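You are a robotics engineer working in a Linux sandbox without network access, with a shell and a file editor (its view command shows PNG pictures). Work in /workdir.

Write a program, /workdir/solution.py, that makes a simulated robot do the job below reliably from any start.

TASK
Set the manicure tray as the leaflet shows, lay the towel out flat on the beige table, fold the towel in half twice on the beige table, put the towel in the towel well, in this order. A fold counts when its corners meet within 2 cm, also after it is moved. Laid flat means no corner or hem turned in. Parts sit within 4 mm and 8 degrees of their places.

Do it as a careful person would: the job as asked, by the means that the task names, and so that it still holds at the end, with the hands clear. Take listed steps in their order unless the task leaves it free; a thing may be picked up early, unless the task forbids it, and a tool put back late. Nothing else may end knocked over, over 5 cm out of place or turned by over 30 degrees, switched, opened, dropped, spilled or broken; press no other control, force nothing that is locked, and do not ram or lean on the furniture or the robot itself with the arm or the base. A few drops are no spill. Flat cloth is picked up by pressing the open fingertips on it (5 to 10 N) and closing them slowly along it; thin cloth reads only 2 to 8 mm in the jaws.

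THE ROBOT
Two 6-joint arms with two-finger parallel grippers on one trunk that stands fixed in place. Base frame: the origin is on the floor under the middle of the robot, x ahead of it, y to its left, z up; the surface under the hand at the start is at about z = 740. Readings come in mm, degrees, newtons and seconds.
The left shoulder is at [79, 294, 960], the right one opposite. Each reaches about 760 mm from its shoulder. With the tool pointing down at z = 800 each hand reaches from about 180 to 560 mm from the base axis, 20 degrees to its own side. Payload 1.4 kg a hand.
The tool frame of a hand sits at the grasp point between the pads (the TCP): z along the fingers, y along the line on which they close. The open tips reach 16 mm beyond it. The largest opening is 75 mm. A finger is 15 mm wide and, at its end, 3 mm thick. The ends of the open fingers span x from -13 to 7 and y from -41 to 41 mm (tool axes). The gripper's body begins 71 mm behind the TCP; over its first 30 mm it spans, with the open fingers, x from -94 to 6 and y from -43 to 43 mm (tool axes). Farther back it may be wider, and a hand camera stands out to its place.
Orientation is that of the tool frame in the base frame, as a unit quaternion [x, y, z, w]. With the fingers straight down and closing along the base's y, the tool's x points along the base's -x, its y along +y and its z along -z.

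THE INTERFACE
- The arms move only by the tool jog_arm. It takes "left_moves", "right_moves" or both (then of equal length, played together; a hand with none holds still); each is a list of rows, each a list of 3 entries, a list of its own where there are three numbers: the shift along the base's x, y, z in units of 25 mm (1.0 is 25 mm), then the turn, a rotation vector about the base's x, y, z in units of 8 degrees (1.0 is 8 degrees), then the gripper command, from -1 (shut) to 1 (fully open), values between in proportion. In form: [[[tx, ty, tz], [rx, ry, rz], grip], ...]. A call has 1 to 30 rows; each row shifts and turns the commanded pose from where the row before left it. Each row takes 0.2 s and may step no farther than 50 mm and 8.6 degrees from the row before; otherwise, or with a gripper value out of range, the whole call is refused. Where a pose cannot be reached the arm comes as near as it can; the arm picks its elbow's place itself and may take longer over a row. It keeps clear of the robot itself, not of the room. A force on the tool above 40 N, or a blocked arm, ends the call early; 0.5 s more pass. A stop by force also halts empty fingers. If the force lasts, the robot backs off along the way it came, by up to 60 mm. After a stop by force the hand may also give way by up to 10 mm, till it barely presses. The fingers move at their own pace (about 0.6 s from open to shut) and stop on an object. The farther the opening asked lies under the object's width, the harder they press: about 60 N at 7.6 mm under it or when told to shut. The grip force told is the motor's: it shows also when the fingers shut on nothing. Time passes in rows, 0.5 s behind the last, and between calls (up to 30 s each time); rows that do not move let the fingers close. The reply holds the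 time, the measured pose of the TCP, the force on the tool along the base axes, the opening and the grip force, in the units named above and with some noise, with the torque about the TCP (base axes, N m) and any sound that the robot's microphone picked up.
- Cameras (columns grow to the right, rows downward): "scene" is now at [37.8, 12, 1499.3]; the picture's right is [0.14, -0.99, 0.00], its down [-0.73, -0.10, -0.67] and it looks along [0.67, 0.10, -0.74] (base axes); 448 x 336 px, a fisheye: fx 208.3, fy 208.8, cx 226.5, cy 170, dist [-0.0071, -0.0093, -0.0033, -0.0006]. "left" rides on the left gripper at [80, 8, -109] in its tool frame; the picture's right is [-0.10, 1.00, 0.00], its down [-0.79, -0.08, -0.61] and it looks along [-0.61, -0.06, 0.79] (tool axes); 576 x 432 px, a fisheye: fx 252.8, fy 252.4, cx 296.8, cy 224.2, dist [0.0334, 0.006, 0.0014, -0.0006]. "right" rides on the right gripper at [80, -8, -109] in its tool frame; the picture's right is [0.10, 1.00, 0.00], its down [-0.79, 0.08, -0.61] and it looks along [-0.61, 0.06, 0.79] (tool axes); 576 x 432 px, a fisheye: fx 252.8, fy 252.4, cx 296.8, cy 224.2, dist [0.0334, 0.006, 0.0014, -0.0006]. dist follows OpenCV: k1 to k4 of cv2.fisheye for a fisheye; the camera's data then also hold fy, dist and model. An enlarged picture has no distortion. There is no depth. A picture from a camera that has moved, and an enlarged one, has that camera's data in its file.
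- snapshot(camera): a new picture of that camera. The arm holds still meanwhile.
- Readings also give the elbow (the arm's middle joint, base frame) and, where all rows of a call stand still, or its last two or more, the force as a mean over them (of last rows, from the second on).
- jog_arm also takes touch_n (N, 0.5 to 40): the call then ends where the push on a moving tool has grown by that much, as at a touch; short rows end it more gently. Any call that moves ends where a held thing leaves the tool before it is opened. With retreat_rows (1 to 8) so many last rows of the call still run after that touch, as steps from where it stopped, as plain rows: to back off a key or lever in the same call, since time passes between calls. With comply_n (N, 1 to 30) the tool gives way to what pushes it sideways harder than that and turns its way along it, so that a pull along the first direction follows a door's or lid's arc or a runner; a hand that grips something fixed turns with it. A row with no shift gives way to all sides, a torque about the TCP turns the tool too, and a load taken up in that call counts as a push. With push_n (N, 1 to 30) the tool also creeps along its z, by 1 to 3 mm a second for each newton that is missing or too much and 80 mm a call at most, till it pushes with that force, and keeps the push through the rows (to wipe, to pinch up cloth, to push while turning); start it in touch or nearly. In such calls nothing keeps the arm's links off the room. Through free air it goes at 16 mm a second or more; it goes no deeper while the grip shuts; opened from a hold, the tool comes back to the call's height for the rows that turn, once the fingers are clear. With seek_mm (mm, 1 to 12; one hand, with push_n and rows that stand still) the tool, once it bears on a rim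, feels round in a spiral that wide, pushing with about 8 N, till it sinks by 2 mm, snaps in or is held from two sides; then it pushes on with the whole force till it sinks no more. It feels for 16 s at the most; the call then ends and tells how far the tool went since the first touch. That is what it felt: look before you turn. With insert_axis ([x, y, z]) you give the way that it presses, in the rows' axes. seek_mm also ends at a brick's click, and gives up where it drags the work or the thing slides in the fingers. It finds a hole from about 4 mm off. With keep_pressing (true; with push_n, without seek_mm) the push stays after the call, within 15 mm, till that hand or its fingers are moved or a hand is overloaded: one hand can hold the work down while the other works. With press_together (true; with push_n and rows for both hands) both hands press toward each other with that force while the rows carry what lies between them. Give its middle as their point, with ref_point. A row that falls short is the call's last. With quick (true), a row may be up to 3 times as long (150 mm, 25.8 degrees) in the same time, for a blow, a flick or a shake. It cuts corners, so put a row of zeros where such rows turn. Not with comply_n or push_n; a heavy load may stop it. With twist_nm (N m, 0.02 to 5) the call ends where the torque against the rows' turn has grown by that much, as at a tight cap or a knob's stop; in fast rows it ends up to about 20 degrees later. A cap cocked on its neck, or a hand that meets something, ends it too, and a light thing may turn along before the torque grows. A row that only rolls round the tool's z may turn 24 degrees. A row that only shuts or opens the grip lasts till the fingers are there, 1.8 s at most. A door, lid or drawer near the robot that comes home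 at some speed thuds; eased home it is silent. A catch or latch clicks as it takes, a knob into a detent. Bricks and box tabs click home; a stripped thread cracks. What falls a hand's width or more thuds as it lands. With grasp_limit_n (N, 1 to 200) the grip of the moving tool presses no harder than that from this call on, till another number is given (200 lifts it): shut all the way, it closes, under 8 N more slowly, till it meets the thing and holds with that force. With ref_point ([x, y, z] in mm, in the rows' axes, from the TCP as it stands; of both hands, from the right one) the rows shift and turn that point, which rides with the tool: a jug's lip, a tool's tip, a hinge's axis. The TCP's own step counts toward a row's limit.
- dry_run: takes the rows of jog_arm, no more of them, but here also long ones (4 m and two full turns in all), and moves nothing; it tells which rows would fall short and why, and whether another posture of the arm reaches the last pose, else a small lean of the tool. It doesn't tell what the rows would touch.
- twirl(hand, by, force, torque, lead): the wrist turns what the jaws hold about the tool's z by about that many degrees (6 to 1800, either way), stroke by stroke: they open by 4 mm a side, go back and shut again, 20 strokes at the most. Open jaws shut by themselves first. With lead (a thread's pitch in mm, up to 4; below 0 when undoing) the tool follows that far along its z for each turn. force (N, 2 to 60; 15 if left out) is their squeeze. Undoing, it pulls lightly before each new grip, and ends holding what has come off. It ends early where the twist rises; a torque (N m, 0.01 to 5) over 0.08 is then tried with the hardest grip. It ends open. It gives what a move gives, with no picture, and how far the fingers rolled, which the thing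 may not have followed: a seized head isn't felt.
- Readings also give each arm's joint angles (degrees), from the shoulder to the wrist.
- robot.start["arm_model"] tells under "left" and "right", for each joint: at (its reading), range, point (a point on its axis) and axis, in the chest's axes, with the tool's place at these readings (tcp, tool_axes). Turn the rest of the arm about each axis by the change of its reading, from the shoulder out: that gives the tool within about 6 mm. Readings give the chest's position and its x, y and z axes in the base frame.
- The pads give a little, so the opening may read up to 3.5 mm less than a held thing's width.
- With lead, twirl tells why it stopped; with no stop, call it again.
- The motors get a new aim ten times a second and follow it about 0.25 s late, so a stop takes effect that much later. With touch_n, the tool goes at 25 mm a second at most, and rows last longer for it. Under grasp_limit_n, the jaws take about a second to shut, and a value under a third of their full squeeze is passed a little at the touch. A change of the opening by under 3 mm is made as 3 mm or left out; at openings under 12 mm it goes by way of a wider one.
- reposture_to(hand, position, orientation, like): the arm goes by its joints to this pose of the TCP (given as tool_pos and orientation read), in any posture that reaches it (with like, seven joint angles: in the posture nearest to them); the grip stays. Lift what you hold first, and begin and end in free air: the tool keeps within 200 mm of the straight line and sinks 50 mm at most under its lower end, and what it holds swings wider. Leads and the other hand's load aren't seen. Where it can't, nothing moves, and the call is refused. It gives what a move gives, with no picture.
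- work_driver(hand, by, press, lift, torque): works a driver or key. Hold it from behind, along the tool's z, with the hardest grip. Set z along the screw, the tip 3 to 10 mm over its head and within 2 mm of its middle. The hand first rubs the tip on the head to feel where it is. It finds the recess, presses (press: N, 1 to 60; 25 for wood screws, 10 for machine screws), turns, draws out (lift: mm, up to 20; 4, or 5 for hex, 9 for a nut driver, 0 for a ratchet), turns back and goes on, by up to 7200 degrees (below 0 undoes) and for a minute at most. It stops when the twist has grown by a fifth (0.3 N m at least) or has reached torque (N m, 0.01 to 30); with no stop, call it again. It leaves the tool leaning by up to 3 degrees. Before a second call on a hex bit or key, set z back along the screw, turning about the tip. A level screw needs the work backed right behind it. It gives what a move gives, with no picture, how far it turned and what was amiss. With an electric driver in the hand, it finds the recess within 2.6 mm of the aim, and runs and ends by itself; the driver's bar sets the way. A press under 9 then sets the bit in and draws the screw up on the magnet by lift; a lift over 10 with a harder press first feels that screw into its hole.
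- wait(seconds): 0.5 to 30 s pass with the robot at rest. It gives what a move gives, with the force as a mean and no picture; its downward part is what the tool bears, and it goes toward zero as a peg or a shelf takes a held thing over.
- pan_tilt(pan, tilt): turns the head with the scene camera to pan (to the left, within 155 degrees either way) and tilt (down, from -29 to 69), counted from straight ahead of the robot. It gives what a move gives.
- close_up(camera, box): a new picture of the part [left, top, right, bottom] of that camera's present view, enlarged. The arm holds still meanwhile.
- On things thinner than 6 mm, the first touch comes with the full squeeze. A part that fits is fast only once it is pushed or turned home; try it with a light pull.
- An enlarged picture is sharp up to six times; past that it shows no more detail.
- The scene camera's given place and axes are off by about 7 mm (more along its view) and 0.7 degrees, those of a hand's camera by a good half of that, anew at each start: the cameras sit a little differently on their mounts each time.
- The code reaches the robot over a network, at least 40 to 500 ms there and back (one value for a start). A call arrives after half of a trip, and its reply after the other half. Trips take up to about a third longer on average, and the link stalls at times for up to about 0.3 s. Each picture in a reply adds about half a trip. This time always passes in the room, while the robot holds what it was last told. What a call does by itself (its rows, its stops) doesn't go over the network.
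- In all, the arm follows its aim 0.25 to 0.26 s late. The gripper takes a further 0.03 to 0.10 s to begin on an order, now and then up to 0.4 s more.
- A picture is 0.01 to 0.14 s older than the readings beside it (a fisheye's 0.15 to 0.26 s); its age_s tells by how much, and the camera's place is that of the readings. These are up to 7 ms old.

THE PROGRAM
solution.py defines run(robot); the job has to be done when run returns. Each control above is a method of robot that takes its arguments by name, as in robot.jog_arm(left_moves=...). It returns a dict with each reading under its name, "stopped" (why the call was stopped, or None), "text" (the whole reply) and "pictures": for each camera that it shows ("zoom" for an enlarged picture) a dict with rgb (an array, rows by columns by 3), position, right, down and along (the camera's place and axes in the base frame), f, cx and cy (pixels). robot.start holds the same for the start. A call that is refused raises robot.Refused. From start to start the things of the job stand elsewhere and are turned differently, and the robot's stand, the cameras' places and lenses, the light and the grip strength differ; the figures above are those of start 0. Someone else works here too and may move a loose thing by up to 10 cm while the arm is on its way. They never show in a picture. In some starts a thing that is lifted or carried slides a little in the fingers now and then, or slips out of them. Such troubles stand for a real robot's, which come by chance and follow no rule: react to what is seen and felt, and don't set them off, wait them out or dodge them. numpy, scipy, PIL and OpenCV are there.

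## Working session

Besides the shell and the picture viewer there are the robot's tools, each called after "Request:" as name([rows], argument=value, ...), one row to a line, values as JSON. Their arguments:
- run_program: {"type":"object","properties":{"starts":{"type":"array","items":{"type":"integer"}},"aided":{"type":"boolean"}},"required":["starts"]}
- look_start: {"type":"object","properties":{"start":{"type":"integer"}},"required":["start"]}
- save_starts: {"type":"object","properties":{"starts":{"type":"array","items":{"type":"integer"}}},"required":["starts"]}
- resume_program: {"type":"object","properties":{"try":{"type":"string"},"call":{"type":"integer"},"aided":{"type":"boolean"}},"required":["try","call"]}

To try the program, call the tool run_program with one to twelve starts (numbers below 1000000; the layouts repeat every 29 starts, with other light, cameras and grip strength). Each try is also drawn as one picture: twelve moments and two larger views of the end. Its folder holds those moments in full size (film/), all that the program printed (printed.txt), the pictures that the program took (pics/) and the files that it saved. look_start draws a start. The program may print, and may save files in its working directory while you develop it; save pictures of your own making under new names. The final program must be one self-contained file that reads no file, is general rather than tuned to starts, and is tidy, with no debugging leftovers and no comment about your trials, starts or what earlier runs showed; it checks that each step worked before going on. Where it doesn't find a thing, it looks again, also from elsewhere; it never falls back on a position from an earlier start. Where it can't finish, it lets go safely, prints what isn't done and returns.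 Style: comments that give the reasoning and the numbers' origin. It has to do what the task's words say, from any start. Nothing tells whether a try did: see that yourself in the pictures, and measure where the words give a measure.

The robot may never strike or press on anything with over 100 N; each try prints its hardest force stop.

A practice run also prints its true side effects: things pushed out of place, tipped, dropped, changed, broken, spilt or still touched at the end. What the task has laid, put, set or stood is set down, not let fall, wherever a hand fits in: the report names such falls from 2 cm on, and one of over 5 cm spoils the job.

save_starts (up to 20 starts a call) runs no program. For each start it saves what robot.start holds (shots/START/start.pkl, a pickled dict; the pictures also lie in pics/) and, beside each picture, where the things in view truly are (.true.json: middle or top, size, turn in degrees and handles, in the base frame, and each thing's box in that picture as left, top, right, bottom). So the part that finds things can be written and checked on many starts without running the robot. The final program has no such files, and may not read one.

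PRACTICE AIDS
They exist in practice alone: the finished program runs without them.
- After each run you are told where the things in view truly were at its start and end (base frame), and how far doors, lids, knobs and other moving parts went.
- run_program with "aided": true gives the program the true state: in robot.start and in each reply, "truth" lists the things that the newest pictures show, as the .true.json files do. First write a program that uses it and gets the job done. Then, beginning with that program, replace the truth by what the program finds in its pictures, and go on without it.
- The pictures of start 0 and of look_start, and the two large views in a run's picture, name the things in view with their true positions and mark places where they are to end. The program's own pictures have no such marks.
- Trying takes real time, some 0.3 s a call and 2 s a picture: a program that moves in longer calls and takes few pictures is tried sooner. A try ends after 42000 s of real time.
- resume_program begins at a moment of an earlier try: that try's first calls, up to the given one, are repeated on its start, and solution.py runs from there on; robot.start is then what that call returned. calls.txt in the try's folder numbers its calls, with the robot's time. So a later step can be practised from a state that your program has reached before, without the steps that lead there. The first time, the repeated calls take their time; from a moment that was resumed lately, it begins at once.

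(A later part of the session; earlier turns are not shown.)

```bash
cd /workdir; cat src/h_part.py src/d_tray.py
```

```text
# Paints, read off close-ups against white in the table's light: log(red / green),
# log(blue / green), and the least and the greatest log brightness.
PAINTS = {
    "magenta": (1.1, 0.55, -1.2, 0.4), "pink": (0.25, 0.11, -0.7, 1.0), "white": (0.0, 0.0, -0.5, 1.2),
    "blue": (-0.9, 0.6, -1.6, 0.1), "sky": (-0.32, 0.11, -0.7, 0.9), "teal": (-0.85, 0.03, -2.0, 0.3),
    "purple": (0.2, 0.55, -1.2, 0.5), "black": (0.0, 0.1, -3.0, -1.2), "yellow": (0.13, -0.95, -0.5, 0.8),
    "red": (1.27, -0.22, -1.2, 0.2), "orange": (0.85, -1.0, -1.9, 0.2), "slate": (-0.12, 0.17, -1.1, 0.1),
    "teal lip": (-0.7, 0.03, -1.8, 0.6), "orange lip": (0.8, -0.9, -1.6, 0.6)}
TABLE_TINT = np.array([0.05, 0.0, -0.15])


def likeness(colours, paints, shade=0.0):
    """How well log colours match paints, from 0 to 1. Gloss and blur change the depth of a hue, but not its kind.

    In the shade of a hand a paint may be so much darker, and what is nearly black shows no hue."""
    chroma, hue, light = colours[..., ::2] - colours[..., 1:2], paints[..., :2], colours.mean(-1)
    size = np.linalg.norm(hue, axis=-1)
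    depth = np.clip((chroma * hue).sum(-1) / (size ** 2 + 1e-6), 0.65, 1.45)
    off = np.sum((chroma - depth[..., None] * hue) ** 2, -1) / (0.055 + 0.12 * size) ** 2
    beyond = np.maximum(np.maximum(paints[..., 2] - shade - light, light - paints[..., 3]), 0) / 0.2
    return np.exp(-0.5 * (off * (np.clip(light + 2.1, 0, 1) if shade else 1) + beyond ** 2))


class Shape:
    """A thing's form in its own axes: the origin under its foot, z up along it.

    Bands are (height, half width, paint below) from the foot up; over a cup's lip they go down again. The
    section is round, or with depth a rectangle that is so many times as deep as wide. grips are heights
    at which the pads may hold it. A glossy side mirrors the table for so many mm from its outline."""

    def __init__(self, bands, key=None, grips=(), depth=None, gloss=0.5):
        z, r = np.array([band[:2] for band in bands], float).T
        self.height, self.key, self.grips, self.depth, self.gloss = z.max(), key, grips, depth, gloss
        self.half = r.max() * np.array([1.0, depth or 1.0])
        hollow = z[-1] < self.height
        self.profile = (z[:-2], r[:-2]) if hollow else (z, r)
        turn = np.radians(np.arange(0, 360, 9))
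        section = np.c_[np.cos(turn), np.sin(turn)] if depth is None else np.array([[1, -1], [1, 1], [-1, 1], [-1, -1]]) * [1, depth]
        rings = np.array([np.c_[b * section, np.full(len(section), a)] for a, b in zip(np.r_[0, z, z[-1] - 300 * hollow], np.r_[0, r, 0])])
        onward = np.roll(rings, -1, 1)
        normals = np.cross(onward[1:] - rings[:-1], rings[1:] - onward[:-1])
        normals /= np.linalg.norm(normals, axis=-1, keepdims=True)
        names = [band[2] for band in bands] + [bands[0 if hollow else -1][2]]
        samples = []
        for k in range(1, len(rings) - 1):
            for i in range(len(section)):
                # An edge runs round the ring, and another one up from it; the face on its left comes first.
                edges = [(rings[k, i], onward[k, i], (k, i), (k - 1, i)), (rings[k, i], rings[k + 1, i], (k, i - 1), (k, i))]
                for a, b, left, right in edges[:2 - (k == len(rings) - 2)]:
                    length = np.linalg.norm(b - a)
                    count = int(length / (3.5 + self.half[0] / 20)) + 1
                    # The edges of a lip have the same hue on both sides.
                    apart = not (hollow and k >= len(z) - 2)
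                    samples += [np.r_[a + (b - a) * (j + 0.5) / count, (b - a) / length, normals[left], normals[right],
                                      PAINTS[names[left[0]]], apart, PAINTS[names[right[0]]], apart, length / count] for j in range(count)]
        self.points, self.along, *self.normals, left, right, self.weights = np.split(np.array(samples), [3, 6, 9, 12, 17, 22], 1)
        self.paints = left, right

    def edges(self, eye):
        """The outline and the borders between paints as seen from eye: points, their way along, the way out of
        the paint across the line of sight, that paint with whether another hue lies beyond, and weights."""
        sight = eye - self.points
        left, right = ((normal * sight).sum(1) > 0 for normal in self.normals)
        shown = (left != right) | left & (self.paints[0] != self.paints[1]).any(1)
        points, along, left = self.points[shown], self.along[shown], left[shown, None]
        sight = sight[shown] / np.linalg.norm(sight[shown], axis=1, keepdims=True)
        out = np.cross(along, sight) * np.where(left, 1, -1)
        size = np.linalg.norm(out, axis=1)
        # One part of the thing may hide another.
        way = points[:, None] + sight[:, None] * np.arange(1.5, 45, 3)[:, None]
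        wide = np.hypot(way[..., 0], way[..., 1]) if self.depth is None else np.abs(way[..., :2] / [1, self.depth]).max(-1)
        free = (wide > np.interp(way[..., 2], *self.profile, 0, 0) - 0.5).all(1) & (size > 0.2)
        columns = points, along, out / (size[:, None] + 1e-9), np.where(left, *(p[shown] for p in self.paints)), self.weights[shown, 0] * size
        return [column[free] for column in columns]


def block_shape(depth):
    return Shape([(0, 12.5, "purple"), (85, 12.5, "purple")], ("purple", 42), (42, 56, 70), depth)


# Measured in close-ups. A key is the paint that a part is looked for by, and the height of that paint's middle.
SHAPES = {
    "cleanser": Shape([(0, 13.9, "sky"), (1, 15.1, "sky"), (21, 15.4, "sky"), (51.6, 15.4, "blue"), (59, 15, "sky"), (62, 13.1, "sky"),
                       (65.5, 10.1, "sky"), (82.8, 10.1, "teal"), (84, 8.8, "teal")], ("blue", 36), (38, 48)),
    "lotion": Shape([(0, 16.7, "pink"), (1.4, 18.1, "pink"), (21.5, 18.4, "pink"), (66.8, 18.4, "magenta"), (73.4, 18, "pink"),
                     (76.4, 16.1, "pink"), (80.9, 10.1, "pink"), (97.5, 10.1, "white"), (99, 9, "white")], ("magenta", 44), (45, 60)),
    "file": Shape([(0, 8, "black"), (75, 8, "black"), (110, 8, "magenta")], ("magenta", 92), (60, 75, 92), 0.25),
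    "block": block_shape(1.0),
    "jar": Shape([(0, 18.7, "white"), (1.5, 20.3, "white"), (31.7, 20.6, "white"), (31.7, 21, "yellow"), (42.8, 21, "yellow"),
                  (44, 20.1, "yellow")], ("yellow", 41), (36,)),
    "cup": Shape([(0, 21.6, "teal"), (0.4, 22.6, "teal"), (41, 24.4, "teal"), (42, 22.9, "teal lip"), (40.9, 21.5, "teal lip")],
                 ("teal", 32), (34,), gloss=4.0),
    "pusher": Shape([(0, 5, "red"), (2, 6.1, "red"), (68.4, 6.1, "red"), (78.6, 3.1, "red"), (78.6, 2.5, "red"), (100, 2.7, "white"),
                     (106.5, 4.2, "white"), (112, 2.5, "white")], ("red", 45), (45, 57)),
    "pot": Shape([(0, 13, "orange"), (0.5, 13.6, "orange"), (35.1, 15.5, "orange"), (36, 14.5, "orange lip"), (35, 13, "orange lip")],
                 ("orange", 22), (30,), gloss=4.0)}


class Sight:
    """A view in colours that don't depend on the light. Its camera may be off by doubt mm.

    fingers, (a view, a mask in it), tells where the gripper is in the way."""

    def __init__(self, view, table, room, doubt, fingers=None, shade=0.0):
        self.view, self.table, self.room, self.doubt, self.fingers, self.shade = view, table, room, doubt, fingers, shade
        self.image = cv2.GaussianBlur(log_colour(view.rgb), (0, 0), 0.7) - (table - TABLE_TINT).astype(np.float32)
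        self.maps = {}

    def shows(self, points):
        """Which points are in the picture, and neither down in a hole nor behind the gripper."""
        shown = self.view.inside(self.view.project(points), 3) & (points[..., 2] > self.room.floor(points, 0.0) - 9)
        return shown & (sample(self.fingers[1], self.fingers[0].project(points)) < 0.1) if self.fingers else shown

    def match(self, paint, points):
        """How much each of these points looks like the paint."""
        if paint not in self.maps:
            self.maps[paint] = cv2.GaussianBlur(likeness(self.image, np.float32(paint), self.shade), (0, 0), 1.0)
        return sample(self.maps[paint], self.view.project(points))

    def measure(self, thing, shift, reach):
        """Looks across each edge of the thing, reach mm either way, for a sharp step with its paint inside.

        Gives the edges, their ways out, by how many mm the step lies farther out, how clear it is, and weights."""
        points, along, out, paints, weights = thing.edges(self.view.p - shift)
        shown = self.shows(points + shift)
        if shown.sum() < 6:
            return np.zeros((0, 3)), np.zeros((0, 3)), np.zeros(0), np.zeros(0), np.zeros(0)
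        points, along, out, paints, weights = (column[shown] for column in (points, along, out, paints, weights))
        pixel = np.linalg.norm(points.mean(0) - self.view.p) / self.view.f[0]
        step = max(0.7 * pixel, reach / 14, 0.2)
        deep, count = 4 + int(thing.shape.gloss / step), int(reach / step) + 1
        s = step * np.arange(-count - deep, count + 5)
        across = (points + shift)[:, None] + s[:, None] * out[:, None]
        colours = np.mean([sample(self.image, self.view.project(across + mm * along[:, None])) for mm in (-1, 0, 1)], 0)
        like, light = likeness(colours, paints[:, None, :4], self.shade), np.exp(colours)
        k = deep + np.arange(2 * count + 1)
        # A shadow or a gleam fades over many pixels; an edge is what changes faster than that.
        fine, slow = (np.linalg.norm(light[:, k + n] - light[:, k - n], axis=2) / n for n in (1, 4))
        sharp = np.maximum(fine - slow, 0) / (light.mean((1, 2))[:, None] + 0.1)
        inside = np.max([like[:, k - n] for n in range(2, deep + 1)], 0)
        outside = likeness(colours[:, k + 3], paints[:, None, :4]) * paints[:, 4:]
        clear = (0.15 + 0.85 * inside) * (1 - 0.8 * outside)
        off, _ = best_peaks(s[k], np.sqrt(sharp) * ndimage.uniform_filter1d(clear, 3) * np.exp(-0.5 * (s[k] / reach) ** 2))
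        clear = (clear * sharp / (sharp + 0.05))[np.arange(len(off)), np.round(off / step).astype(int) + count]
        return points, out, off, clear * self.shows(points + shift + off[:, None] * out), weights / (1 + pixel ** 2)


def spread(axes, mm, degrees):
    """Information matrix of a pose that may be off by so much along and about these axes."""
    axes = np.kron(np.eye(2), axes)
    return axes @ np.diag(np.r_[np.ones(3) * mm, np.ones(3) * np.radians(degrees)] ** -2) @ axes.T


class Thing:
    """A shape at a place. Its quality is the share of its edges that pictures bear out."""

    def __init__(self, shape, p, R, quality=0.0):
        self.shape, self.p, self.R, self.quality = shape, np.array(p, float), R, quality

    @property
    def middle(self):
        return self.at(self.shape.height / 2)

    @property
    def tilt(self):
        return math.degrees(math.acos(np.clip(self.R[2, 2], -1, 1)))

    def at(self, height):
        return self.p + height * self.R[:, 2]

    def corners(self):
        a, b = self.shape.half
        return np.transpose(combinations([-a, a], [-b, b], [0, self.shape.height])) @ self.R.T + self.p

    def solid(self):
        # Thin things are thickened, or they could slip between the points that stand for a finger.
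        return Solid(self.middle, self.R, np.r_[np.maximum(self.shape.half, 6), self.shape.height / 2], self.shape.depth is None)

    def edges(self, eye):
        points, along, out, paints, weights = self.shape.edges((eye - self.p) @ self.R)
        return points @ self.R.T + self.p, along @ self.R.T, out @ self.R.T, paints, weights

    def scan(self, sights, shifts, mm):
        """For each shift of the thing, how well its paints lie mm inside its edges and not mm outside."""
        score, total = np.zeros(len(shifts)), np.full(len(shifts), 1e-6)
        for sight in sights:
            points, _, out, paints, weights = (column[::3] for column in self.edges(sight.view.p - shifts.mean(0)))
            for paint in set(map(tuple, paints)):
                same = (paints == paint).all(1)
                moved = points[same] + shifts[:, None]
                weight = sight.shows(moved) * weights[same]
                score += (weight * (sight.match(paint, moved - mm * out[same]) - sight.match(paint, moved + mm * out[same]))).sum(1)
                total += weight.sum(1)
        return score / np.maximum(total, 0.4 * total.max())

    def fitted(self, sights, prior, reaches=(8, 5, 3, 2, 1.5)):
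        """The thing moved on to its edges in these sights; each camera may shift across its view meanwhile."""
        thing, count = Thing(self.shape, self.p, self.R), len(sights)
        info, moved = np.diag(np.r_[np.zeros(6), np.repeat([sight.doubt ** -2 for sight in sights], 2)]), np.zeros(6 + 2 * count)
        info[:6, :6] = prior
        for reach in reaches:
            rows = []
            for k, sight in enumerate(sights):
                across = sight.view.R[:, :2]
                points, out, *found = sight.measure(thing, across @ moved[6 + 2 * k:8 + 2 * k], reach)
                rows.append((np.c_[out, np.cross(points - thing.middle, out), np.kron(np.eye(count)[k], out @ across)], *found))
            J, off, clear, weights = map(np.concatenate, zip(*rows))
            if len(J) < 6:
                return Thing(self.shape, self.p, self.R)
            # Neighbouring edges err together: 15 mm of edge count as one measure, good to 0.4 mm.
            d, _, left = robust_step(J, off, clear * weights / 15 / 0.4 ** 2, info, moved, max(0.7, reach / 2))
            moved += d
            R = rot(d[3:6]) @ thing.R
            thing = Thing(self.shape, thing.middle + d[:3] - R[:, 2] * self.shape.height / 2, R,
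                          (clear * weights * np.exp(-left ** 2)).sum() / weights.sum())
        return thing


# The tray in its own axes (origin on the table under its middle, the holes
# toward +y), measured in rectified close-ups: x, y, half width, half length
# (None for a round hole). Which part goes where is the leaflet's "from above".
TRAY_HALF = np.array([115.0, 155.0])
TRAY_TOP, TRAY_FLOOR = 24.0, 6.0
HOLE_DEPTH = TRAY_TOP - TRAY_FLOOR
WELL_CENTRE, WELL_HALF = np.array([0.0, -62.0]), np.array([109.0, 87.0])
HOLES = {
    "lotion": (-82.0, 122.0, 19.0, None), "cleanser": (-18.0, 122.0, 16.0, None),
    "block": (38.0, 122.0, 13.7, 13.7), "file": (90.0, 122.0, 9.2, 3.2),
    "cup": (-76.0, 60.0, 24.5, None), "jar": (-10.0, 60.0, 21.0, None),
    "pot": (46.0, 60.0, 14.8, None), "pusher": (94.0, 60.0, 7.0, None)}


def outline(x, y, a, b, gap=4.0):
    """Points on a circle or a rectangle, with their outward directions."""
    if b is None:
        t = np.linspace(0, 2 * np.pi, int(2 * np.pi * a / gap) + 6, endpoint=False)
        n = np.stack([np.cos(t), np.sin(t)], 1)
        return np.array([x, y]) + a * n, n
    pts, out = [], []
    for nx, ny in ((1, 0), (-1, 0), (0, 1), (0, -1)):
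        half = b if nx else a
        k = int(2 * half / gap) + 1
        s = (np.arange(k) + 0.5) / k * 2 * (half - 1) - (half - 1)
        pts.append(np.array([x + nx * a, y + ny * b]) + s[:, None] * [abs(ny), abs(nx)])
        out.append(np.tile([nx, ny], (k, 1)))
    return np.vstack(pts), np.vstack(out).astype(float)


def tray_edges(eye, filled=()):
    """Edge points of the tray seen from eye (tray axes), outward directions, and
    whether each is on the outside (wood against table) or a rim (dark against lit)."""
    shapes = [outline(*h) for name, h in HOLES.items() if name not in filled]
    shapes.append(outline(*WELL_CENTRE, *WELL_HALF, gap=8.0))
    rims = sum(len(p) for p, _ in shapes)
    shapes.append(outline(0.0, 0.0, *TRAY_HALF, gap=8.0))
    p, n = np.vstack([p for p, _ in shapes]), np.vstack([n for _, n in shapes])
    outside = np.arange(len(p)) >= rims
    wall_in_view = outside & (((eye[:2] - p) * n).sum(1) > 0)
    return np.c_[p, np.where(wall_in_view, 0.0, TRAY_TOP)], np.c_[n, np.zeros(len(n))], outside


def warmth(log_rgb):
    return log_rgb[..., 0] - log_rgb[..., 2]


class TrayFit:
    """Pose of the tray in a camera's axes (X = R @ P + t), fitted to its edges."""

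    def __init__(self, view, R, t, filled=()):
        self.view, self.R, self.t, self.filled = view, R, t, filled
        self.image = cv2.GaussianBlur(log_colour(view.rgb), (0, 0), 0.6)
        top = np.array([[x, y, TRAY_TOP] for x in range(-100, 101, 10) for y in (-110, -60, -10, 92)])
        px = view.pixels(top @ R.T + t)
        colours = sample(self.image, px[view.inside(px)]) if view.inside(px).any() else np.zeros((1, 3))
        self.wood = np.percentile(warmth(colours), 70)
        self.share, self.count, self.info, self.rms = 0.0, 0, np.zeros((6, 6)), 9.0

    def _edges(self):
        P, N, outside = tray_edges(-self.R.T @ self.t, self.filled)
        X = P @ self.R.T + self.t
        px, n = edge_normals(self.view, X, np.cross(N, UP) @ self.R.T, N @ self.R.T)
        ok = self.view.inside(px, 4) & (X[:, 2] > 0.45 * np.linalg.norm(X, axis=1))
        return P[ok], X[ok], px[ok], n[ok], outside[ok]

    def _scores(self, px, n, outside, reach, width=2):
        s, c = profiles(self.image, px, n, reach + width * 0.5 + 0.5)
        inner, outer = c[:, :-2 * width], c[:, 2 * width:]
        d = outer - inner
        wood_in = warmth(inner) > self.wood - 0.27
        wood_out = warmth(outer) > self.wood - 0.27
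        lit = outer.mean(2) > 3.6
        # Steps of plain brightness: those of its logarithm peak on an edge's dark side.
        light = np.exp(c.mean(2))
        step = (light[:, 2 * width:] - light[:, :-2 * width]) / light.mean(1, keepdims=True)
        rim = step * (wood_in & wood_out & lit)
        side = np.minimum(-1.5 * warmth(d), 1.0) * (wood_in & lit & (np.abs(outer[..., 1] - outer[..., 0] + 0.1) < 0.25))
        return s[width:-width], np.where(outside[:, None], side, rim), wood_in | wood_out

    def search(self, degrees):
        """Coarse start: try turns of the camera, which is what the arm's readings miss most."""
        P, X, px, n, outside = self._edges()
        if len(P) < 30:
            return self
        blur = cv2.GaussianBlur(self.image, (0, 0), 2.0 * self.view.f[0] / 250)
        wood = cv2.erode((warmth(self.image) > self.wood - 0.45).astype(np.float32), np.ones((5, 5)))
        maps = [blur.mean(2), -1.5 * warmth(blur)]
        grad = [np.dstack([cv2.Sobel(m, cv2.CV_32F, 1, 0), cv2.Sobel(m, cv2.CV_32F, 0, 1)]) for m in maps]
        grad[0] *= wood[..., None]
        steps = np.arange(-degrees, degrees + 0.1, 0.75)
        best = -1e9
        for roll in np.arange(-degrees, degrees + 0.1, 2.0):
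            turns = np.array([rz(roll) @ rx(a) @ ry(b) for a in steps for b in steps])
            q = self.view.pixels(np.einsum("kij,nj->kni", turns, X[::2]))
            g = np.where(outside[::2, None], sample(grad[1], q), sample(grad[0], q))
            score = (np.clip((g * n[::2]).sum(2), -0.1, 0.4) * self.view.inside(q)).sum(1)
            if score.max() > best:
                best, turn = score.max(), turns[score.argmax()]
        self.R, self.t = turn @ self.R, turn @ self.t
        return self

    def refine(self, reaches=(9, 6, 4, 3, 2, 2), doubt=30.0):
        # The prior (doubt mm, and a fifth as many degrees) only holds what the edges leave open.
        prior = np.diag([1 / doubt ** 2] * 3 + [(300 / doubt) ** 2] * 3)
        moved = np.zeros(6)
        for reach in reaches:
            P, X, px, n, outside = self._edges()
            if len(P) < 30:
                return self
            s, score, woody = self._scores(px, n, outside, reach)
            off, strength = best_peaks(s, score * np.exp(-0.3 * (s / reach) ** 2))
            ok = strength > 0.07
            if ok.sum() < 25:
                return self
            J = pose_jacobian(self.view, X, n, np.zeros(3))
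            w = np.clip(strength[ok] / 0.25, 0, 1) * np.where(outside[ok], 0.5, 1.0)
            d, H, e = robust_step(J[ok], off[ok], w, prior, moved, max(1.0, reach / 2))
            moved += d
            self.R, self.t = rot(d[3:]) @ self.R, rot(d[3:]) @ self.t + d[:3]
        good = np.abs(e) < 1.0
        self.count, self.info = int(good.sum()), H
        self.share = self.count / max(1, woody.any(1).sum())
        self.rms = float(np.sqrt(np.mean(e[good] ** 2))) if good.any() else 9.0
        self.found = (P[ok], px[ok] + off[ok, None] * n[ok], n[ok], e, outside[ok])
        return self
```

```bash
cd /workdir; cat src/g_rig.py; cat exp24.py; cat tools/devcloth.py; cat /tmp/ed.py
```

```text
def tray_pose(place):
    """Axes and origin of the tray from its x, y and turn."""
    return rz(place[2]), np.array([place[0], place[1], TABLE_Z])


def fit_tray(view, place, filled=(), search=0.0, near=False):
    R, p = tray_pose(place)
    fit = TrayFit(view, view.R.T @ R, view.R.T @ (p - view.p), filled)
    return (fit.search(search) if search else fit).refine(doubt=2.0 if near else 30.0)


def tray_place(fit):
    """The x, y and turn of the tray that a fit stands for."""
    R, p = fit.view.R @ fit.R, fit.view.p + fit.view.R @ fit.t
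    return np.array([p[0], p[1], math.degrees(math.atan2(R[1, 0], R[0, 0]))])


def commonest(pixels):
    """Log colour of the commonest hue among these pixels: that of the bare table."""
    colours = log_colour(pixels)
    chroma = colours[:, :2] - colours[:, 1:]
    near = spatial.distance.cdist(chroma[::10], chroma) < 0.05
    return np.median(colours[near[near.sum(1).argmax()]], 0)


class Plan:
    """A picture redrawn from straight above, true for things at height z."""

    def __init__(self, view, low, high, z, mm=1.0):
        self.low, self.mm = np.array(low, float), mm
        x, y = np.meshgrid(np.arange(low[0], high[0], mm), np.arange(low[1], high[1], mm))
        self.xy = np.dstack([x, y])
        px = view.project(np.dstack([x, y, np.full_like(x, z)]))
        self.seen = view.inside(px)
        self.rgb = cv2.remap(view.rgb, px.astype(np.float32), None, cv2.INTER_LINEAR)

    def to_mm(self, px):
        return self.low + np.asarray(px, float) * self.mm

    def to_px(self, xy):
        return (np.asarray(xy, float)[..., :2] - self.low) / self.mm


class Rig:
    """Both arms and the head camera, brought to one frame by pictures of the tray."""

    def __init__(self, robot):
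        self.robot = robot
        self.arms = {hand: Arm(robot, hand) for hand in SIDE}
        self.arms["left"].other, self.arms["right"].other = self.arms["right"], self.arms["left"]
        self.head_fix = np.zeros(3), np.eye(3)
        self.tray = None
        self.wide = None
        self.room = Room(self.arms)
        self.front = self.side = None

    def rest_joints(self, hand):
        """Raised and drawn back, where the arm hides nothing from the head camera."""
        return np.array([0.0, -45.0, 5.0, -35.0, 0.0, 0.0])

    def _head_view(self, pic):
        view = View(pic)
        view.p, view.R = view.p + view.R @ self.head_fix[0], view.R @ self.head_fix[1]
        return view

    def overview(self):
        self.wide = self._head_view(self.robot.snapshot(camera="scene")["pictures"]["scene"])
        return self.wide

    def close_view(self, points, border=4):
        box = box_around(self.wide, points, border, 74)
        return self._head_view(self.robot.close_up(camera="scene", box=box)["pictures"]["zoom"])

    def table_colour(self):
        plan = Plan(self.wide, (270, -600), (600, 400), TABLE_Z, 6.0)
        return commonest(plan.rgb[plan.seen])

    def tray_corners(self, place=None):
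        R, p = tray_pose(self.tray if place is None else place)
        return np.array([[a * TRAY_HALF[0], b * TRAY_HALF[1], TRAY_TOP]
                         for a, b in ((-1, -1), (1, -1), (1, 1), (-1, 1))]) @ R.T + p

    def find_tray(self, filled=()):
        """Finds the tray anywhere on the table from the head; returns its fit."""
        self.overview()
        plan = Plan(self.wide, (150, -500), (800, 450), TABLE_Z + TRAY_TOP, 4.0)
        c = log_colour(plan.rgb) - self.table_colour()
        # Wood is 0.33 warmer than the table; everything else here is cooler or far redder.
        wood = (np.abs(warmth(c) - 0.42) < 0.25) & (np.abs(c[..., 0] - c[..., 1] - 0.15) < 0.2)
        wood = wood.astype(np.float32)
        grid = np.dstack(np.meshgrid(np.arange(-55, 56), np.arange(-55, 56))) * plan.mm
        best = -1e9
        for turn in range(0, 180, 3):
            beyond = (np.abs(grid @ rz(turn)[:2, :2]) - TRAY_HALF).max(2)
            score = cv2.filter2D(wood, -1, (beyond < 0) - 1.0 * ((beyond > 4) & (beyond < 24)))
            if score.max() > best:
                best = score.max()
                place = np.r_[plan.to_mm(np.unravel_index(score.argmax(), score.shape)[::-1]), turn]
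        view = self.close_view(self.tray_corners(place))
        fits = [fit_tray(view, place + [0, 0, flip + d], filled).refine((14, 9, 6, 4, 3, 2, 2))
                for flip in (0, 180) for d in (-3, 0, 3)]
        fit = max(fits, key=lambda f: f.count)
        if fit.share < 0.55 or fit.count < 180:
            raise Trouble("the tray is not in view")
        return fit

    def find_table(self):
        """Finds the table's front and left edges, and with them the wall and the window sill.

        The wall stands 15 mm behind the left edge; the sill juts out by 50 mm."""
        view = self.close_view(np.array([[150.0, 100.0, TABLE_Z], [150.0, 620.0, TABLE_Z], [750.0, 620.0, TABLE_Z]]))
        plan = Plan(view, (120, 120), (700, 660), TABLE_Z, 2.0)
        c = cv2.GaussianBlur(log_colour(plan.rgb), (0, 0), 0.8)
        x, y = plan.xy[0, :, 0], plan.xy[:, 0, 1]
        # The grey wall is about 0.25 cooler than the table.
        cooler = np.median(warmth(c[:-8, x > 300]) - warmth(c[8:, x > 300]), 1) * (y[4:-4] > 340)
        if cooler.max() < 0.08:
            raise Trouble("the table's edge is not in view")
        self.side = float(y[4:-4][cooler > 0.9 * cooler.max()].mean()) - 4
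        # In front, the table's rim is the last step from dark to light; beyond it only shadows vary.
        light = c[y < self.side - 20].mean(2)
        lighter = np.percentile(light[:, 6:] - light[:, :-6], 35, axis=0) * (x[3:-3] < 340)
        peaks = (lighter == ndimage.maximum_filter1d(lighter, 7)) & (lighter > min(0.15, 0.9 * lighter.max()))
        self.front = float(x[3:-3][peaks].max())
        self.room.solids["wall"] = upright_box([-600, self.side + 12, 0], [1500, self.side + 500, 2500])
        self.room.solids["sill"] = upright_box([-600, self.side - 38, 985], [self.front + 200, self.side + 500, 1035])

    def set_tray(self, place):
        self.tray = place
        R, p = tray_pose(place)
        self.room.solids["tray"] = Solid(p, R, np.r_[TRAY_HALF, TRAY_TOP])

    def survey_poses(self, hand):
        """Varied poses, well above everything, from which the hand camera sees the tray."""
        rng, side, found = np.random.default_rng(0), SIDE[hand], []
        for _ in range(900):
            p = np.array([rng.uniform(230, 480), self.tray[1] + side * rng.uniform(-40, 260), rng.uniform(915, 960)])
            heading = math.degrees(math.atan2(p[1] - 300 * side, p[0] - 60))
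            R = tool_R(heading, rng.uniform(-15, 30), rng.uniform(-20, 20)) @ rz(rng.uniform(-90, 90))
            mount_p, mount_R = self.arms[hand].mount
            eye = p + R @ mount_p
            seen = (self.tray_corners() - eye) @ R @ mount_R
            # In the camera's axes the gripper hides what lies below the picture's middle.
            across, down = np.degrees(np.arctan2(seen[:, :2], seen[:, 2:])).T
            if (joint_margin(inverse(hand, p, R)) > 6 and eye[2] > 960 and max(eye[1], p[1], (p - R @ TCP_FROM_WRIST)[1]) < 300 and np.abs(across).max() < 62
                    and down.min() > -52 and down.mean() < -8):
                found.append(inverse(hand, p, R))
        found = [q for q, gap in zip(found, self.room.gaps(self.arms[hand], found, 75.0) if found else ()) if gap > 35]
        if len(found) < 12:
            raise Trouble("the tray cannot be seen from the %s hand" % hand)
        found, chosen = np.array(found), [0]
        scaled = found / found.std(0)
        while len(chosen) < 12:
            chosen.append(int(np.linalg.norm(scaled[:, None] - scaled[chosen], axis=2).min(1).argmax()))
        tour, left = [self.arms[hand].joints()], [found[i] for i in chosen]
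        while left:
            tour.append(left.pop(int(np.argmin([np.linalg.norm(q - tour[-1]) for q in left]))))
        return tour[1:]

    def _solve(self, samples):
        """Least squares for the tray's place and both arms' corrections."""
        hands, n = list(SIDE), len(CORRECTION_START)

        def misfit(x):
            tray_R, tray_p = tray_pose(x[:3])
            out = [(x[:3] - self.tray) / [15.0, 15.0, 1.5]]
            fixes = {hand: x[3 + i * n:3 + (i + 1) * n] for i, hand in enumerate(hands)}
            feet = {hand: footing(hand, fixes[hand]) for hand in hands}
            out += [(fix - CORRECTION_START) / CORRECTION_SPREAD for fix in fixes.values()]
            for hand, q, lean, fit_R, fit_t in samples:
                p, R = forward(hand, corrected_joints(q, lean, fixes[hand]))
                foot_R, foot_t = feet[hand]
                p, R = foot_R @ p + foot_t, foot_R @ R
                mount_p, mount_R = self.arms[hand].camera_in_tool(fixes[hand])
                seen_R = tray_R @ fit_R.T @ mount_R.T
                seen_p = tray_p - tray_R @ fit_R.T @ fit_t - seen_R @ mount_p
                # One picture tells the tool's pose to about 0.6 mm and 0.12 degrees.
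                turn = seen_R @ R.T
                out += [(p - seen_p) / 0.6, np.degrees((turn - turn.T)[[2, 0, 1], [1, 2, 0]] / 2) / 0.12]
            return np.concatenate(out)

        start = np.concatenate([self.tray] + [self.arms[hand].fix for hand in hands])
        result = optimize.least_squares(misfit, start, loss="soft_l1", f_scale=2.0, max_nfev=25, x_scale="jac")
        self.tray = result.x[:3]
        for i, hand in enumerate(hands):
            self.arms[hand].set_fix(result.x[3 + i * n:3 + (i + 1) * n])
        return 0.6 * np.linalg.norm(result.fun[3 + 2 * n:].reshape(-1, 6)[:, :3], axis=1)

    def _fix_head(self, fit):
        """Shifts and turns the head camera on its mount so that it sees the tray where it is."""
        view = fit.view
        R, p = tray_pose(self.tray)
        given_R, given_t = view.R.T @ R, view.R.T @ (p - view.p)
        turn = rotvec(fit.R @ given_R.T)
        seen = np.r_[fit.t - rot(turn) @ given_t, turn]
        # The mount is off by about 7 mm and 0.7 degrees; edges err together, hence the 0.1.
        prior = np.diag([1 / 7.0 ** 2] * 3 + [1 / 0.012 ** 2] * 3)
        d = np.linalg.solve(0.1 * fit.info + prior, 0.1 * fit.info @ seen)
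        shift, turn = -rot(d[3:]).T @ d[:3], rot(d[3:]).T
        self.head_fix = self.head_fix[0] + self.head_fix[1] @ shift, self.head_fix[1] @ turn

    def go_rest(self, hand):
        arm = self.arms[hand]
        if np.abs(arm.joints() - self.rest_joints(hand)).max() > 5:
            self.room.travel(arm, self.rest_joints(hand), step=45.0)
            # The robot's record of the command creeps away from this one by some 0.03 mm a call.
            arm.resume(arm.reply)

    def rest_both(self):
        """The right arm goes first, as it may pen the left one in at the wall; else the other way round."""
        try:
            self.go_rest("right")
        except Trouble:
            self.go_rest("left")
            self.go_rest("right")
        self.go_rest("left")

    def calibrate(self):
        self.robot.pan_tilt(pan=0, tilt=60)
        self.rest_both()
        for _ in range(3):
            before = self.tray = tray_place(self.find_tray())
            samples = []
            for hand, arm in self.arms.items():
                for q in self.survey_poses(hand):
                    try:
                        self.room.travel(arm, q)
                    except Trouble:
                        continue
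                    arm.jaws(75, rows=2)
                    fit = fit_tray(arm.look(), before, search=7.0)
                    if fit.share > 0.65 and fit.count > 170:
                        samples.append((hand, arm.q, arm.lean, fit.R, fit.t))
                self.go_rest(hand)
            fit = self.find_tray()
            moved = np.abs(wrap(tray_place(fit) - before)) > [3.0, 3.0, 0.7]
            enough = all(sum(s[0] == hand for s in samples) >= 6 for hand in SIDE)
            if enough and not moved.any():
                misses = self._solve(samples)
                self.samples = samples
                self._fix_head(fit)
                print("DBG calib", len(samples), np.round(misses, 1), self.tray, before)
                self.overview()
                self.set_tray(self.tray)
                self.find_table()
                return
        raise Trouble("the cameras could not be set against the tray")
def run(robot):
    robot=Counted(robot); rig=load_cal(robot); tell_stops(rig); S=Setting(rig); record(robot,S); t0=robot.t; rest=rig.rest_both
    def capped():
        if robot.t-t0>800: raise SystemError
        rest()
    rig.rest_both=capped
    try: print('left',S.set_all())
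    except SystemError: print('CAP')
    except Exception:
        import traceback; print('EXC',traceback.format_exc()[-700:])
    rig.rest_both=rest; report(robot,S)
def show(robot,rig,tag,zoom=True):
    rig.overview(); t=robot.truth['towel']; c=np.array(t['own_corners'])
    if zoom:
        m=np.array(t['centre'],float); rig.close_view(m+np.array([[-200,-200,0],[200,200,0],[-200,200,0],[200,-200,0]]))
    print(tag,'call',robot.n,'t',robot.t,c.astype(int).tolist(),'open',t['lies_open'],'top',t['top_z'],'sides',np.linalg.norm(c-np.roll(c,-1,0),axis=1).astype(int))
    return np.array([mine(rig,robot,p) for p in c])
def mine(rig,robot,p):
    t=robot.truth['manicure tray']; return rz(rig.tray[2]-t['yaw'])@(np.array(p,float)-[t['centre'][0],t['centre'][1],0])+[rig.tray[0],rig.tray[1],0]
def P(*a): return np.array(a,float)
def pinch(a,xy,R,opening=38,force=5,z=757):
    g=np.r_[xy[:2],z+40]; g0=opening/37.5-1
    a.through([(g+[0,0,50],R),(g,R)],grip=g0); a.settle(g,R,mm=2,tries=2)
    a.through([(np.r_[g[:2],z],R)],step=8,still=1)
    base=a.q+a.lag; d=a.pressing([0,0,-force])
    a._send([base+d*.5,base+d,base+d]+[base+d]*10,[g0]*3+list(np.linspace(g0,-1,8))+[-1,-1]); print('pinch',a.pose()[0],a.force,a.opening)
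def load_cal(robot):
    rig=Rig(robot)
    for l,r,fix,head,tray in CALS:
        if np.linalg.norm(np.r_[l,r]-np.r_[robot.start['left_tool_pos'],robot.start['right_tool_pos']])<3:
            for a,f in zip(rig.arms.values(),fix): a.set_fix(np.array(f))
            rig.head_fix=tuple(np.array(h) for h in head); robot.pan_tilt(pan=0,tilt=60)
            rig.rest_both()
            rig.overview(); rig.set_tray(np.array(tray)); rig.find_table(); return rig
    rig.calibrate(); checkpoint(robot,'cal',rig)
    pickle.dump((robot.start['left_tool_pos'],robot.start['right_tool_pos'],[a.fix for a in rig.arms.values()],rig.head_fix,rig.tray),open('cal.pkl','wb'))
    return rig
_n=[0]
def seen(robot,T,tag,o=None):
    o=o or T.look(); t=robot.truth['towel']; c=np.array([mine(T.rig,robot,p) for p in t['own_corners']])
    print(tag,'call',robot.n,'t',int(robot.t),c.astype(int).tolist(),'open',t['lies_open'],'top',t['top_z'],'sides',np.linalg.norm(c-np.roll(c,-1,0),axis=1).astype(int),'area',int(o.area/100),'rect',o.rectangle()[2].round())
    D=spatial.distance.pdist(c[:,:2])
    if 'fold' in tag or 'well' in tag: n=o.rectangle()[1]; print('   GAPS',D.round(),((c-c[c[:,2].argmin()])[:,:2]@np.c_[n,left_of(n)]).round().astype(int).tolist(),c[:,2].astype(int))
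    im=T.plan.rgb.copy(); px=lambda p: tuple(T.plan.to_px(p).round().astype(int).tolist())
    for t in o.tips(): cv2.line(im,px(t.xy-4*t.inward),px(t.xy-16*t.inward),(0,255,0) if t.crisp else (255,255,0),2)
    for k,p in enumerate(c): cv2.circle(im,px(p),3+3*k,(255,0,0),1)
    im=np.ascontiguousarray(im.transpose(1,0,2)[::-1,::-1]); im=cv2.resize(im,None,fx=.7,fy=.7,interpolation=cv2.INTER_AREA); cv2.putText(im,tag,(3,14),0,.5,(255,255,255),1)
    _n[0]+=1; cv2.imwrite('t%02d.png'%_n[0],im[...,::-1]); pickle.dump((T.plan.rgb,T.plan.low,o.points,c),open('t%02d.pkl'%_n[0],'wb'))
    return o,c
def corners(robot,rig): return np.array([mine(rig,robot,p) for p in robot.truth['towel']['own_corners']])
def rescue(T,e):
    print(' TROUBLE',e)
    for a in (T.left,T.right):
        p,R=a.pose()
        if p[2]<1150:
            a.jaws(40)
            try: a.through([(p+40*UP,R)])
            except Trouble: pass
def true_solids(rig,robot):
    for n,t in robot.truth.items():
        if n in ('manicure tray','towel','beige table','towel well') or 'centre' not in t: continue
        c=mine(rig,robot,t['centre']); s=np.array(t['size'])/2
        if t.get('tilt',0)>5: s[:]=s.max()
        rig.room.solids[n]=Solid(c,rz(t['yaw']),s)
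    R,p=tray_pose(rig.tray)
    for n,h in dict(lotion=99,cleanser=84,block=85,file=110,cup=42,jar=44,pot=36,pusher=112).items():
        x,y,r,_=HOLES[n]; rig.room.solids['set '+n]=Solid(p+R@[x,y,6+h/2],R,[r+2,r+2,h/2],True)
def film(rig,tag):
    v=rig.overview(); im=cv2.resize(v.rgb[90:336,60:300],None,fx=1.5,fy=1.5,interpolation=cv2.INTER_CUBIC); cv2.putText(im,tag,(3,14),0,.5,(255,255,255),1)
    _n[0]+=1; cv2.imwrite('t%02d.png'%_n[0],im[...,::-1])
def fences(a,b): m=at((a[:2]+b[:2])/2,0); return (m,unit(at(a[:2]-b[:2],0))),(m,unit(at(b[:2]-a[:2],0)))
def handpic(a,tag,size=60):
    v=a.look(); p,R=a.pose(); z=a.look_closely(v,p+R[:,2]*14+np.array([[size,0,0],[-size,0,0],[0,size,0],[0,-size,0]]),0)
    im=cv2.resize(z.rgb,(380,380),interpolation=cv2.INTER_AREA); cv2.putText(im,tag,(3,14),0,.5,(255,255,255),1)
    _n[0]+=1; cv2.imwrite('t%02d.png'%_n[0],im[...,::-1])

def spy(robot,T,pics=True):
    look=T.look; H=T.hands; pinch=H.pinch; k=[0]
    def look2(*a):
        o=look(*a); seen(robot,T,str(getattr(T,'last',None)),o); k[0]+=1; checkpoint(robot,'%d'%robot.n,T.rig); return o
    def pinch2(a,p,*args):
        w=pinch(a,p,*args); print(' pinch',a.hand,p.xy,'L',p.layers,'op',p.opening,'cost %.0f yaw %.0f tilt %.0f'%(p.cost,direction(p.R[:,1])-90,math.degrees(math.acos(min(1,-p.R[2,2])))),'->',w)
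        if pics and p.layers: handpic(a,'%s L%d %.1f'%(a.hand,p.layers,w))
        return w
    T.look=look2; H.pinch=pinch2
def blockers(rig,arm,q,op=50,lim=45):
    C,r=arm_shapes(arm,[q],op); c=C[0,0]; out={n:(round((s.distance(c)-r).min()),int((s.distance(c)-r).argmin())) for n,s in list(rig.room.solids.items())+[('body%d'%k,b) for k,b in enumerate(rig.room.body)] if (s.distance(c)-r).min()<lim}
    g=gaps_between((C,r),rig.room.other_arm(arm))[0]
    if g<lim: out['arm']=round(g)
    return out
def tell_stops(rig):
    global drive
    d=drive
    def drive(plans,**k):
        try: d(plans,**k)
        except Trouble as e:
            print('  STOP',str(e)[:150],[(a.hand,a.joints().round().tolist(),blockers(rig,a,a.joints(),a.opening)) for a in rig.arms.values()]); raise
def watch(robot,T):
    H=T.hands; let_go=H.let_go; carry=H.carry; last={}
    def carry2(ways,*a,**k):
        carry(ways,*a,**k)
        inward=a[1] if len(a)>1 else None
        for arm,w in ways.items():
            R=arm.pose()[1]; W=H.held[arm].turned(inward[arm]) if inward else R
            last[arm]='%s miss %s slant %.0f yaw %.0f'%(arm.hand[0],(H.holding(arm)-w[-1]).round().astype(int).tolist(),math.degrees(math.acos(min(1,R[2]@W[2]))),wrap(direction(R[:,1])-direction(W[:,1])))
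    def let2(ways,*a,**k):
        if getattr(T,'last','') in ('first_fold','second_fold','put_in_well','lay_toward'):
            T.rig.overview(); print('  let',[last.get(x) for x in ways],[H.holding(x)[:2].round().astype(int).tolist() for x in ways],corners(robot,T.rig).round().astype(int).tolist())
        let_go(ways,*a,**k)
    H.carry=carry2; H.let_go=let2
def capped(T,N):
    look=T.look; n=[0]
    def f(*a):
        o=look(*a); n[0]+=1
        if n[0]>=N and not a: raise SystemError('cap')
        return o
    T.look=f
def slide(T,xy,vec,force,top=7,opening=40):
    a=T.left; R=tool_R(wrap(direction(vec),180),0); p=at(xy,TABLE_Z+TIP+top)
    T.rig.room.travel(a,a.inverse(p+45*UP,R),opening); a.through([(p+12*UP,R)],step=12); a.settle(p+12*UP,R,mm=1.5,tries=2)
    way=a.commands(a.solve(line([a.pose(),(p,R)],4.0))); push=a.pressing([0,0,-force])
    drive({a:(way+[way[-1]+push*k for k in (.5,1,1)],[a.grip]*(len(way)+3))}); p0=a.pose()[0]; f0=a.force; aim=np.zeros(2); log=[]
    for _ in range(4):
        miss=vec-(a.pose()[0]-p0)[:2]
        if np.linalg.norm(miss)<1.5: break
        way=a.commands(a.solve(line([(p+at(aim,0),R),(p+at(aim+miss,0),R)],3.0)),a.inverse(p+at(aim,0),R)); aim=aim+miss
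        drive({a:([q+push for q in way+way[-1:]*2],[a.grip]*(len(way)+2))}); log.append((a.pose()[0]-p0).round(1).tolist())
    here=a.pose()[0]; a.through([(here+10*UP,R),(here+45*UP,R)],step=5)
    print(' slide',xy,vec,force,'z %.1f'%(p0[2]-TABLE_Z-TIP),f0,log)
NAMES=dict(cleanser='cleanser bottle',lotion='hand lotion bottle',file='salon file',block='shine block',jar='cuticle cream jar',cup='soaking cup',pusher='cuticle pusher',pot='dappen pot')
def pack(s): return dict(view=s.view.__dict__,table=s.table,doubt=s.doubt,fingers=s.fingers and (s.fingers[0].__dict__,s.fingers[1].astype(np.uint8)))
def pose_of(t): return t and (t.p,t.R,t.quality)
def record(robot,S,keep=True):
    F=S.finder; rig=S.rig; n=[0]; cur={}
    def dump(tag,**d):
        n[0]+=1
        if keep: pickle.dump(dict(d,solids={k:v.__dict__ for k,v in rig.room.solids.items()},tray=rig.tray,front=rig.front,side=rig.side,truth=dict(robot.truth)),open('r%03d_%s.pkl'%(n[0],tag),'wb'))
    def wrap_(o,name,f):
        g=getattr(o,name); setattr(o,name,lambda *a,**k: f(g,*a,**k))
    def vs(name,p):
        t=robot.truth[NAMES[name]]; return '%s tilt %.0f/%d q %.2f'%((p.middle-mine(rig,robot,t['centre'])).round().astype(int).tolist(),p.tilt,t['tilt'],p.quality) if p else None
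    def search(g,name,sights,low,high):
        p=g(name,sights,low,high)
        if cur.get('sights') is not sights: cur['sights']=sights; dump('survey',sights=[pack(s) for s in sights],low=low,high=high)
        t=robot.truth[NAMES[name]]
        if n[0]>1 or not p or p.quality<.4 or abs(p.tilt-t['tilt'])>5 or np.linalg.norm(p.middle-mine(rig,robot,t['centre']))>9: print(' found',name,vs(name,p))
        return p
    wrap_(F,'search',search)
    def closer(g,*a): cur['close']=g(*a); return cur['close']
    wrap_(F,'closer',closer)
    def look_again(g,arm,name):
        before=F.parts[name]; p=None
        try: p=g(arm,name); return p
        finally:
            dump('pick_'+name,sight=pack(cur['close']),guess=pose_of(before),found=pose_of(p),tool=arm.pose())
            print('  look',p and '%s tilt %.0f q %.2f'%(p.middle-before.middle,p.tilt,p.quality))
    wrap_(S,'look_again',look_again)
    def pick(g,name,m):
        cur['name']=name; z=m.part.R.T@m.pose[1]
        print(name,'t %d call %d'%(robot.t,robot.n),m.arm.hand,'cost %.0f lean %.0f width %.0f/%.0f'%(m.cost,math.degrees(math.atan2(-z[2,0],-z[2,2])),m.width,m.opening),'STOP%d'%m.goal.tilt if np.linalg.norm(m.goal.p-S.hole(name).p)>1 else ''); return g(name,m)
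    wrap_(S,'pick',pick)
    for a in rig.arms.values():
        def jaws(g,o,*x,**k):
            w=g(o,*x,**k)
            if o==0 and 'name' in cur and k.get('grasp_limit_n',0)<30: print('  grip',w)
            return w
        wrap_(a,'jaws',jaws)
    def see_held(g,arm):
        before=S.held; s=g(arm); h=S.held; dump('held_'+cur['name'],sight=pack(cur['close']),guess=pose_of(before),found=pose_of(h),tool=arm.pose(),opening=arm.opening,filled=S.filled()); turn=np.degrees(rotvec(h.R@before.R.T))
        if h is before or np.linalg.norm(h.p-before.p)>2.5 or np.linalg.norm(turn)>3: print('  held op %.1f'%arm.opening,'foot',h.p-before.p,'turn',turn,'SAME' if h is before else '')
        return s
    wrap_(S,'see_held',see_held)
    def see_tray(g,sight,name):
        fit=fit_tray(sight.view,rig.tray,S.filled()+[name],near=True); R,p=sight.view.R@fit.R,sight.view.p+sight.view.R@fit.t; d=S.hole(name,(R,p)).p-S.hole(name).p
        if fit.count<100 or fit.share<.55 or np.linalg.norm(d)>3: print('  tray n %d share %.2f'%(fit.count,fit.share),d)
        return g(sight,name)
    wrap_(S,'see_tray',see_tray)
    def lower(g,arm,p,R):
        ok=g(arm,p,R); print('  lower',ok,arm.pose()[0]-p,arm.force.round()); return ok
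    wrap_(S,'lower',lower)
    def survey(g,names):
        done=S.filled(); r=g(names)
        if done and (len(done)==8 or S.filled()!=done): sights=[F.head_sight(rig.tray_corners())]; print('  head',{n[:3]:round(float(S.hole(n).fitted(sights,spread(np.eye(3),1.,1.),(4,2)).quality),2) for n in done})
        return r
    wrap_(F,'survey',survey)
def report(robot,S):
    S.rig.rest_both(); S.rig.overview(); S.rig.close_view(S.rig.tray_corners(),12); out=[]
    for n in ORDER:
        t=robot.truth[NAMES[n]]; d=mine(S.rig,robot,t['centre'])-S.hole(n).middle
        if np.linalg.norm(d)>3.5 or t['tilt']>5: out.append((n,d.round().tolist(),t['tilt']))
    print('PARTS t %d'%robot.t,'OK' if not out else out)
def sub(f,a,b,n=1):
    s=open(f).read(); assert a in s,(f,a[:60]); open(f,'w').write(s.replace(a,b) if n==0 else s.replace(a,b,n))
def cut(f,a,b,new):
    s=open(f).read(); i=s.index(a); j=s.index(b,i) if b else len(s); open(f,'w').write(s[:i]+new+s[j:])
```

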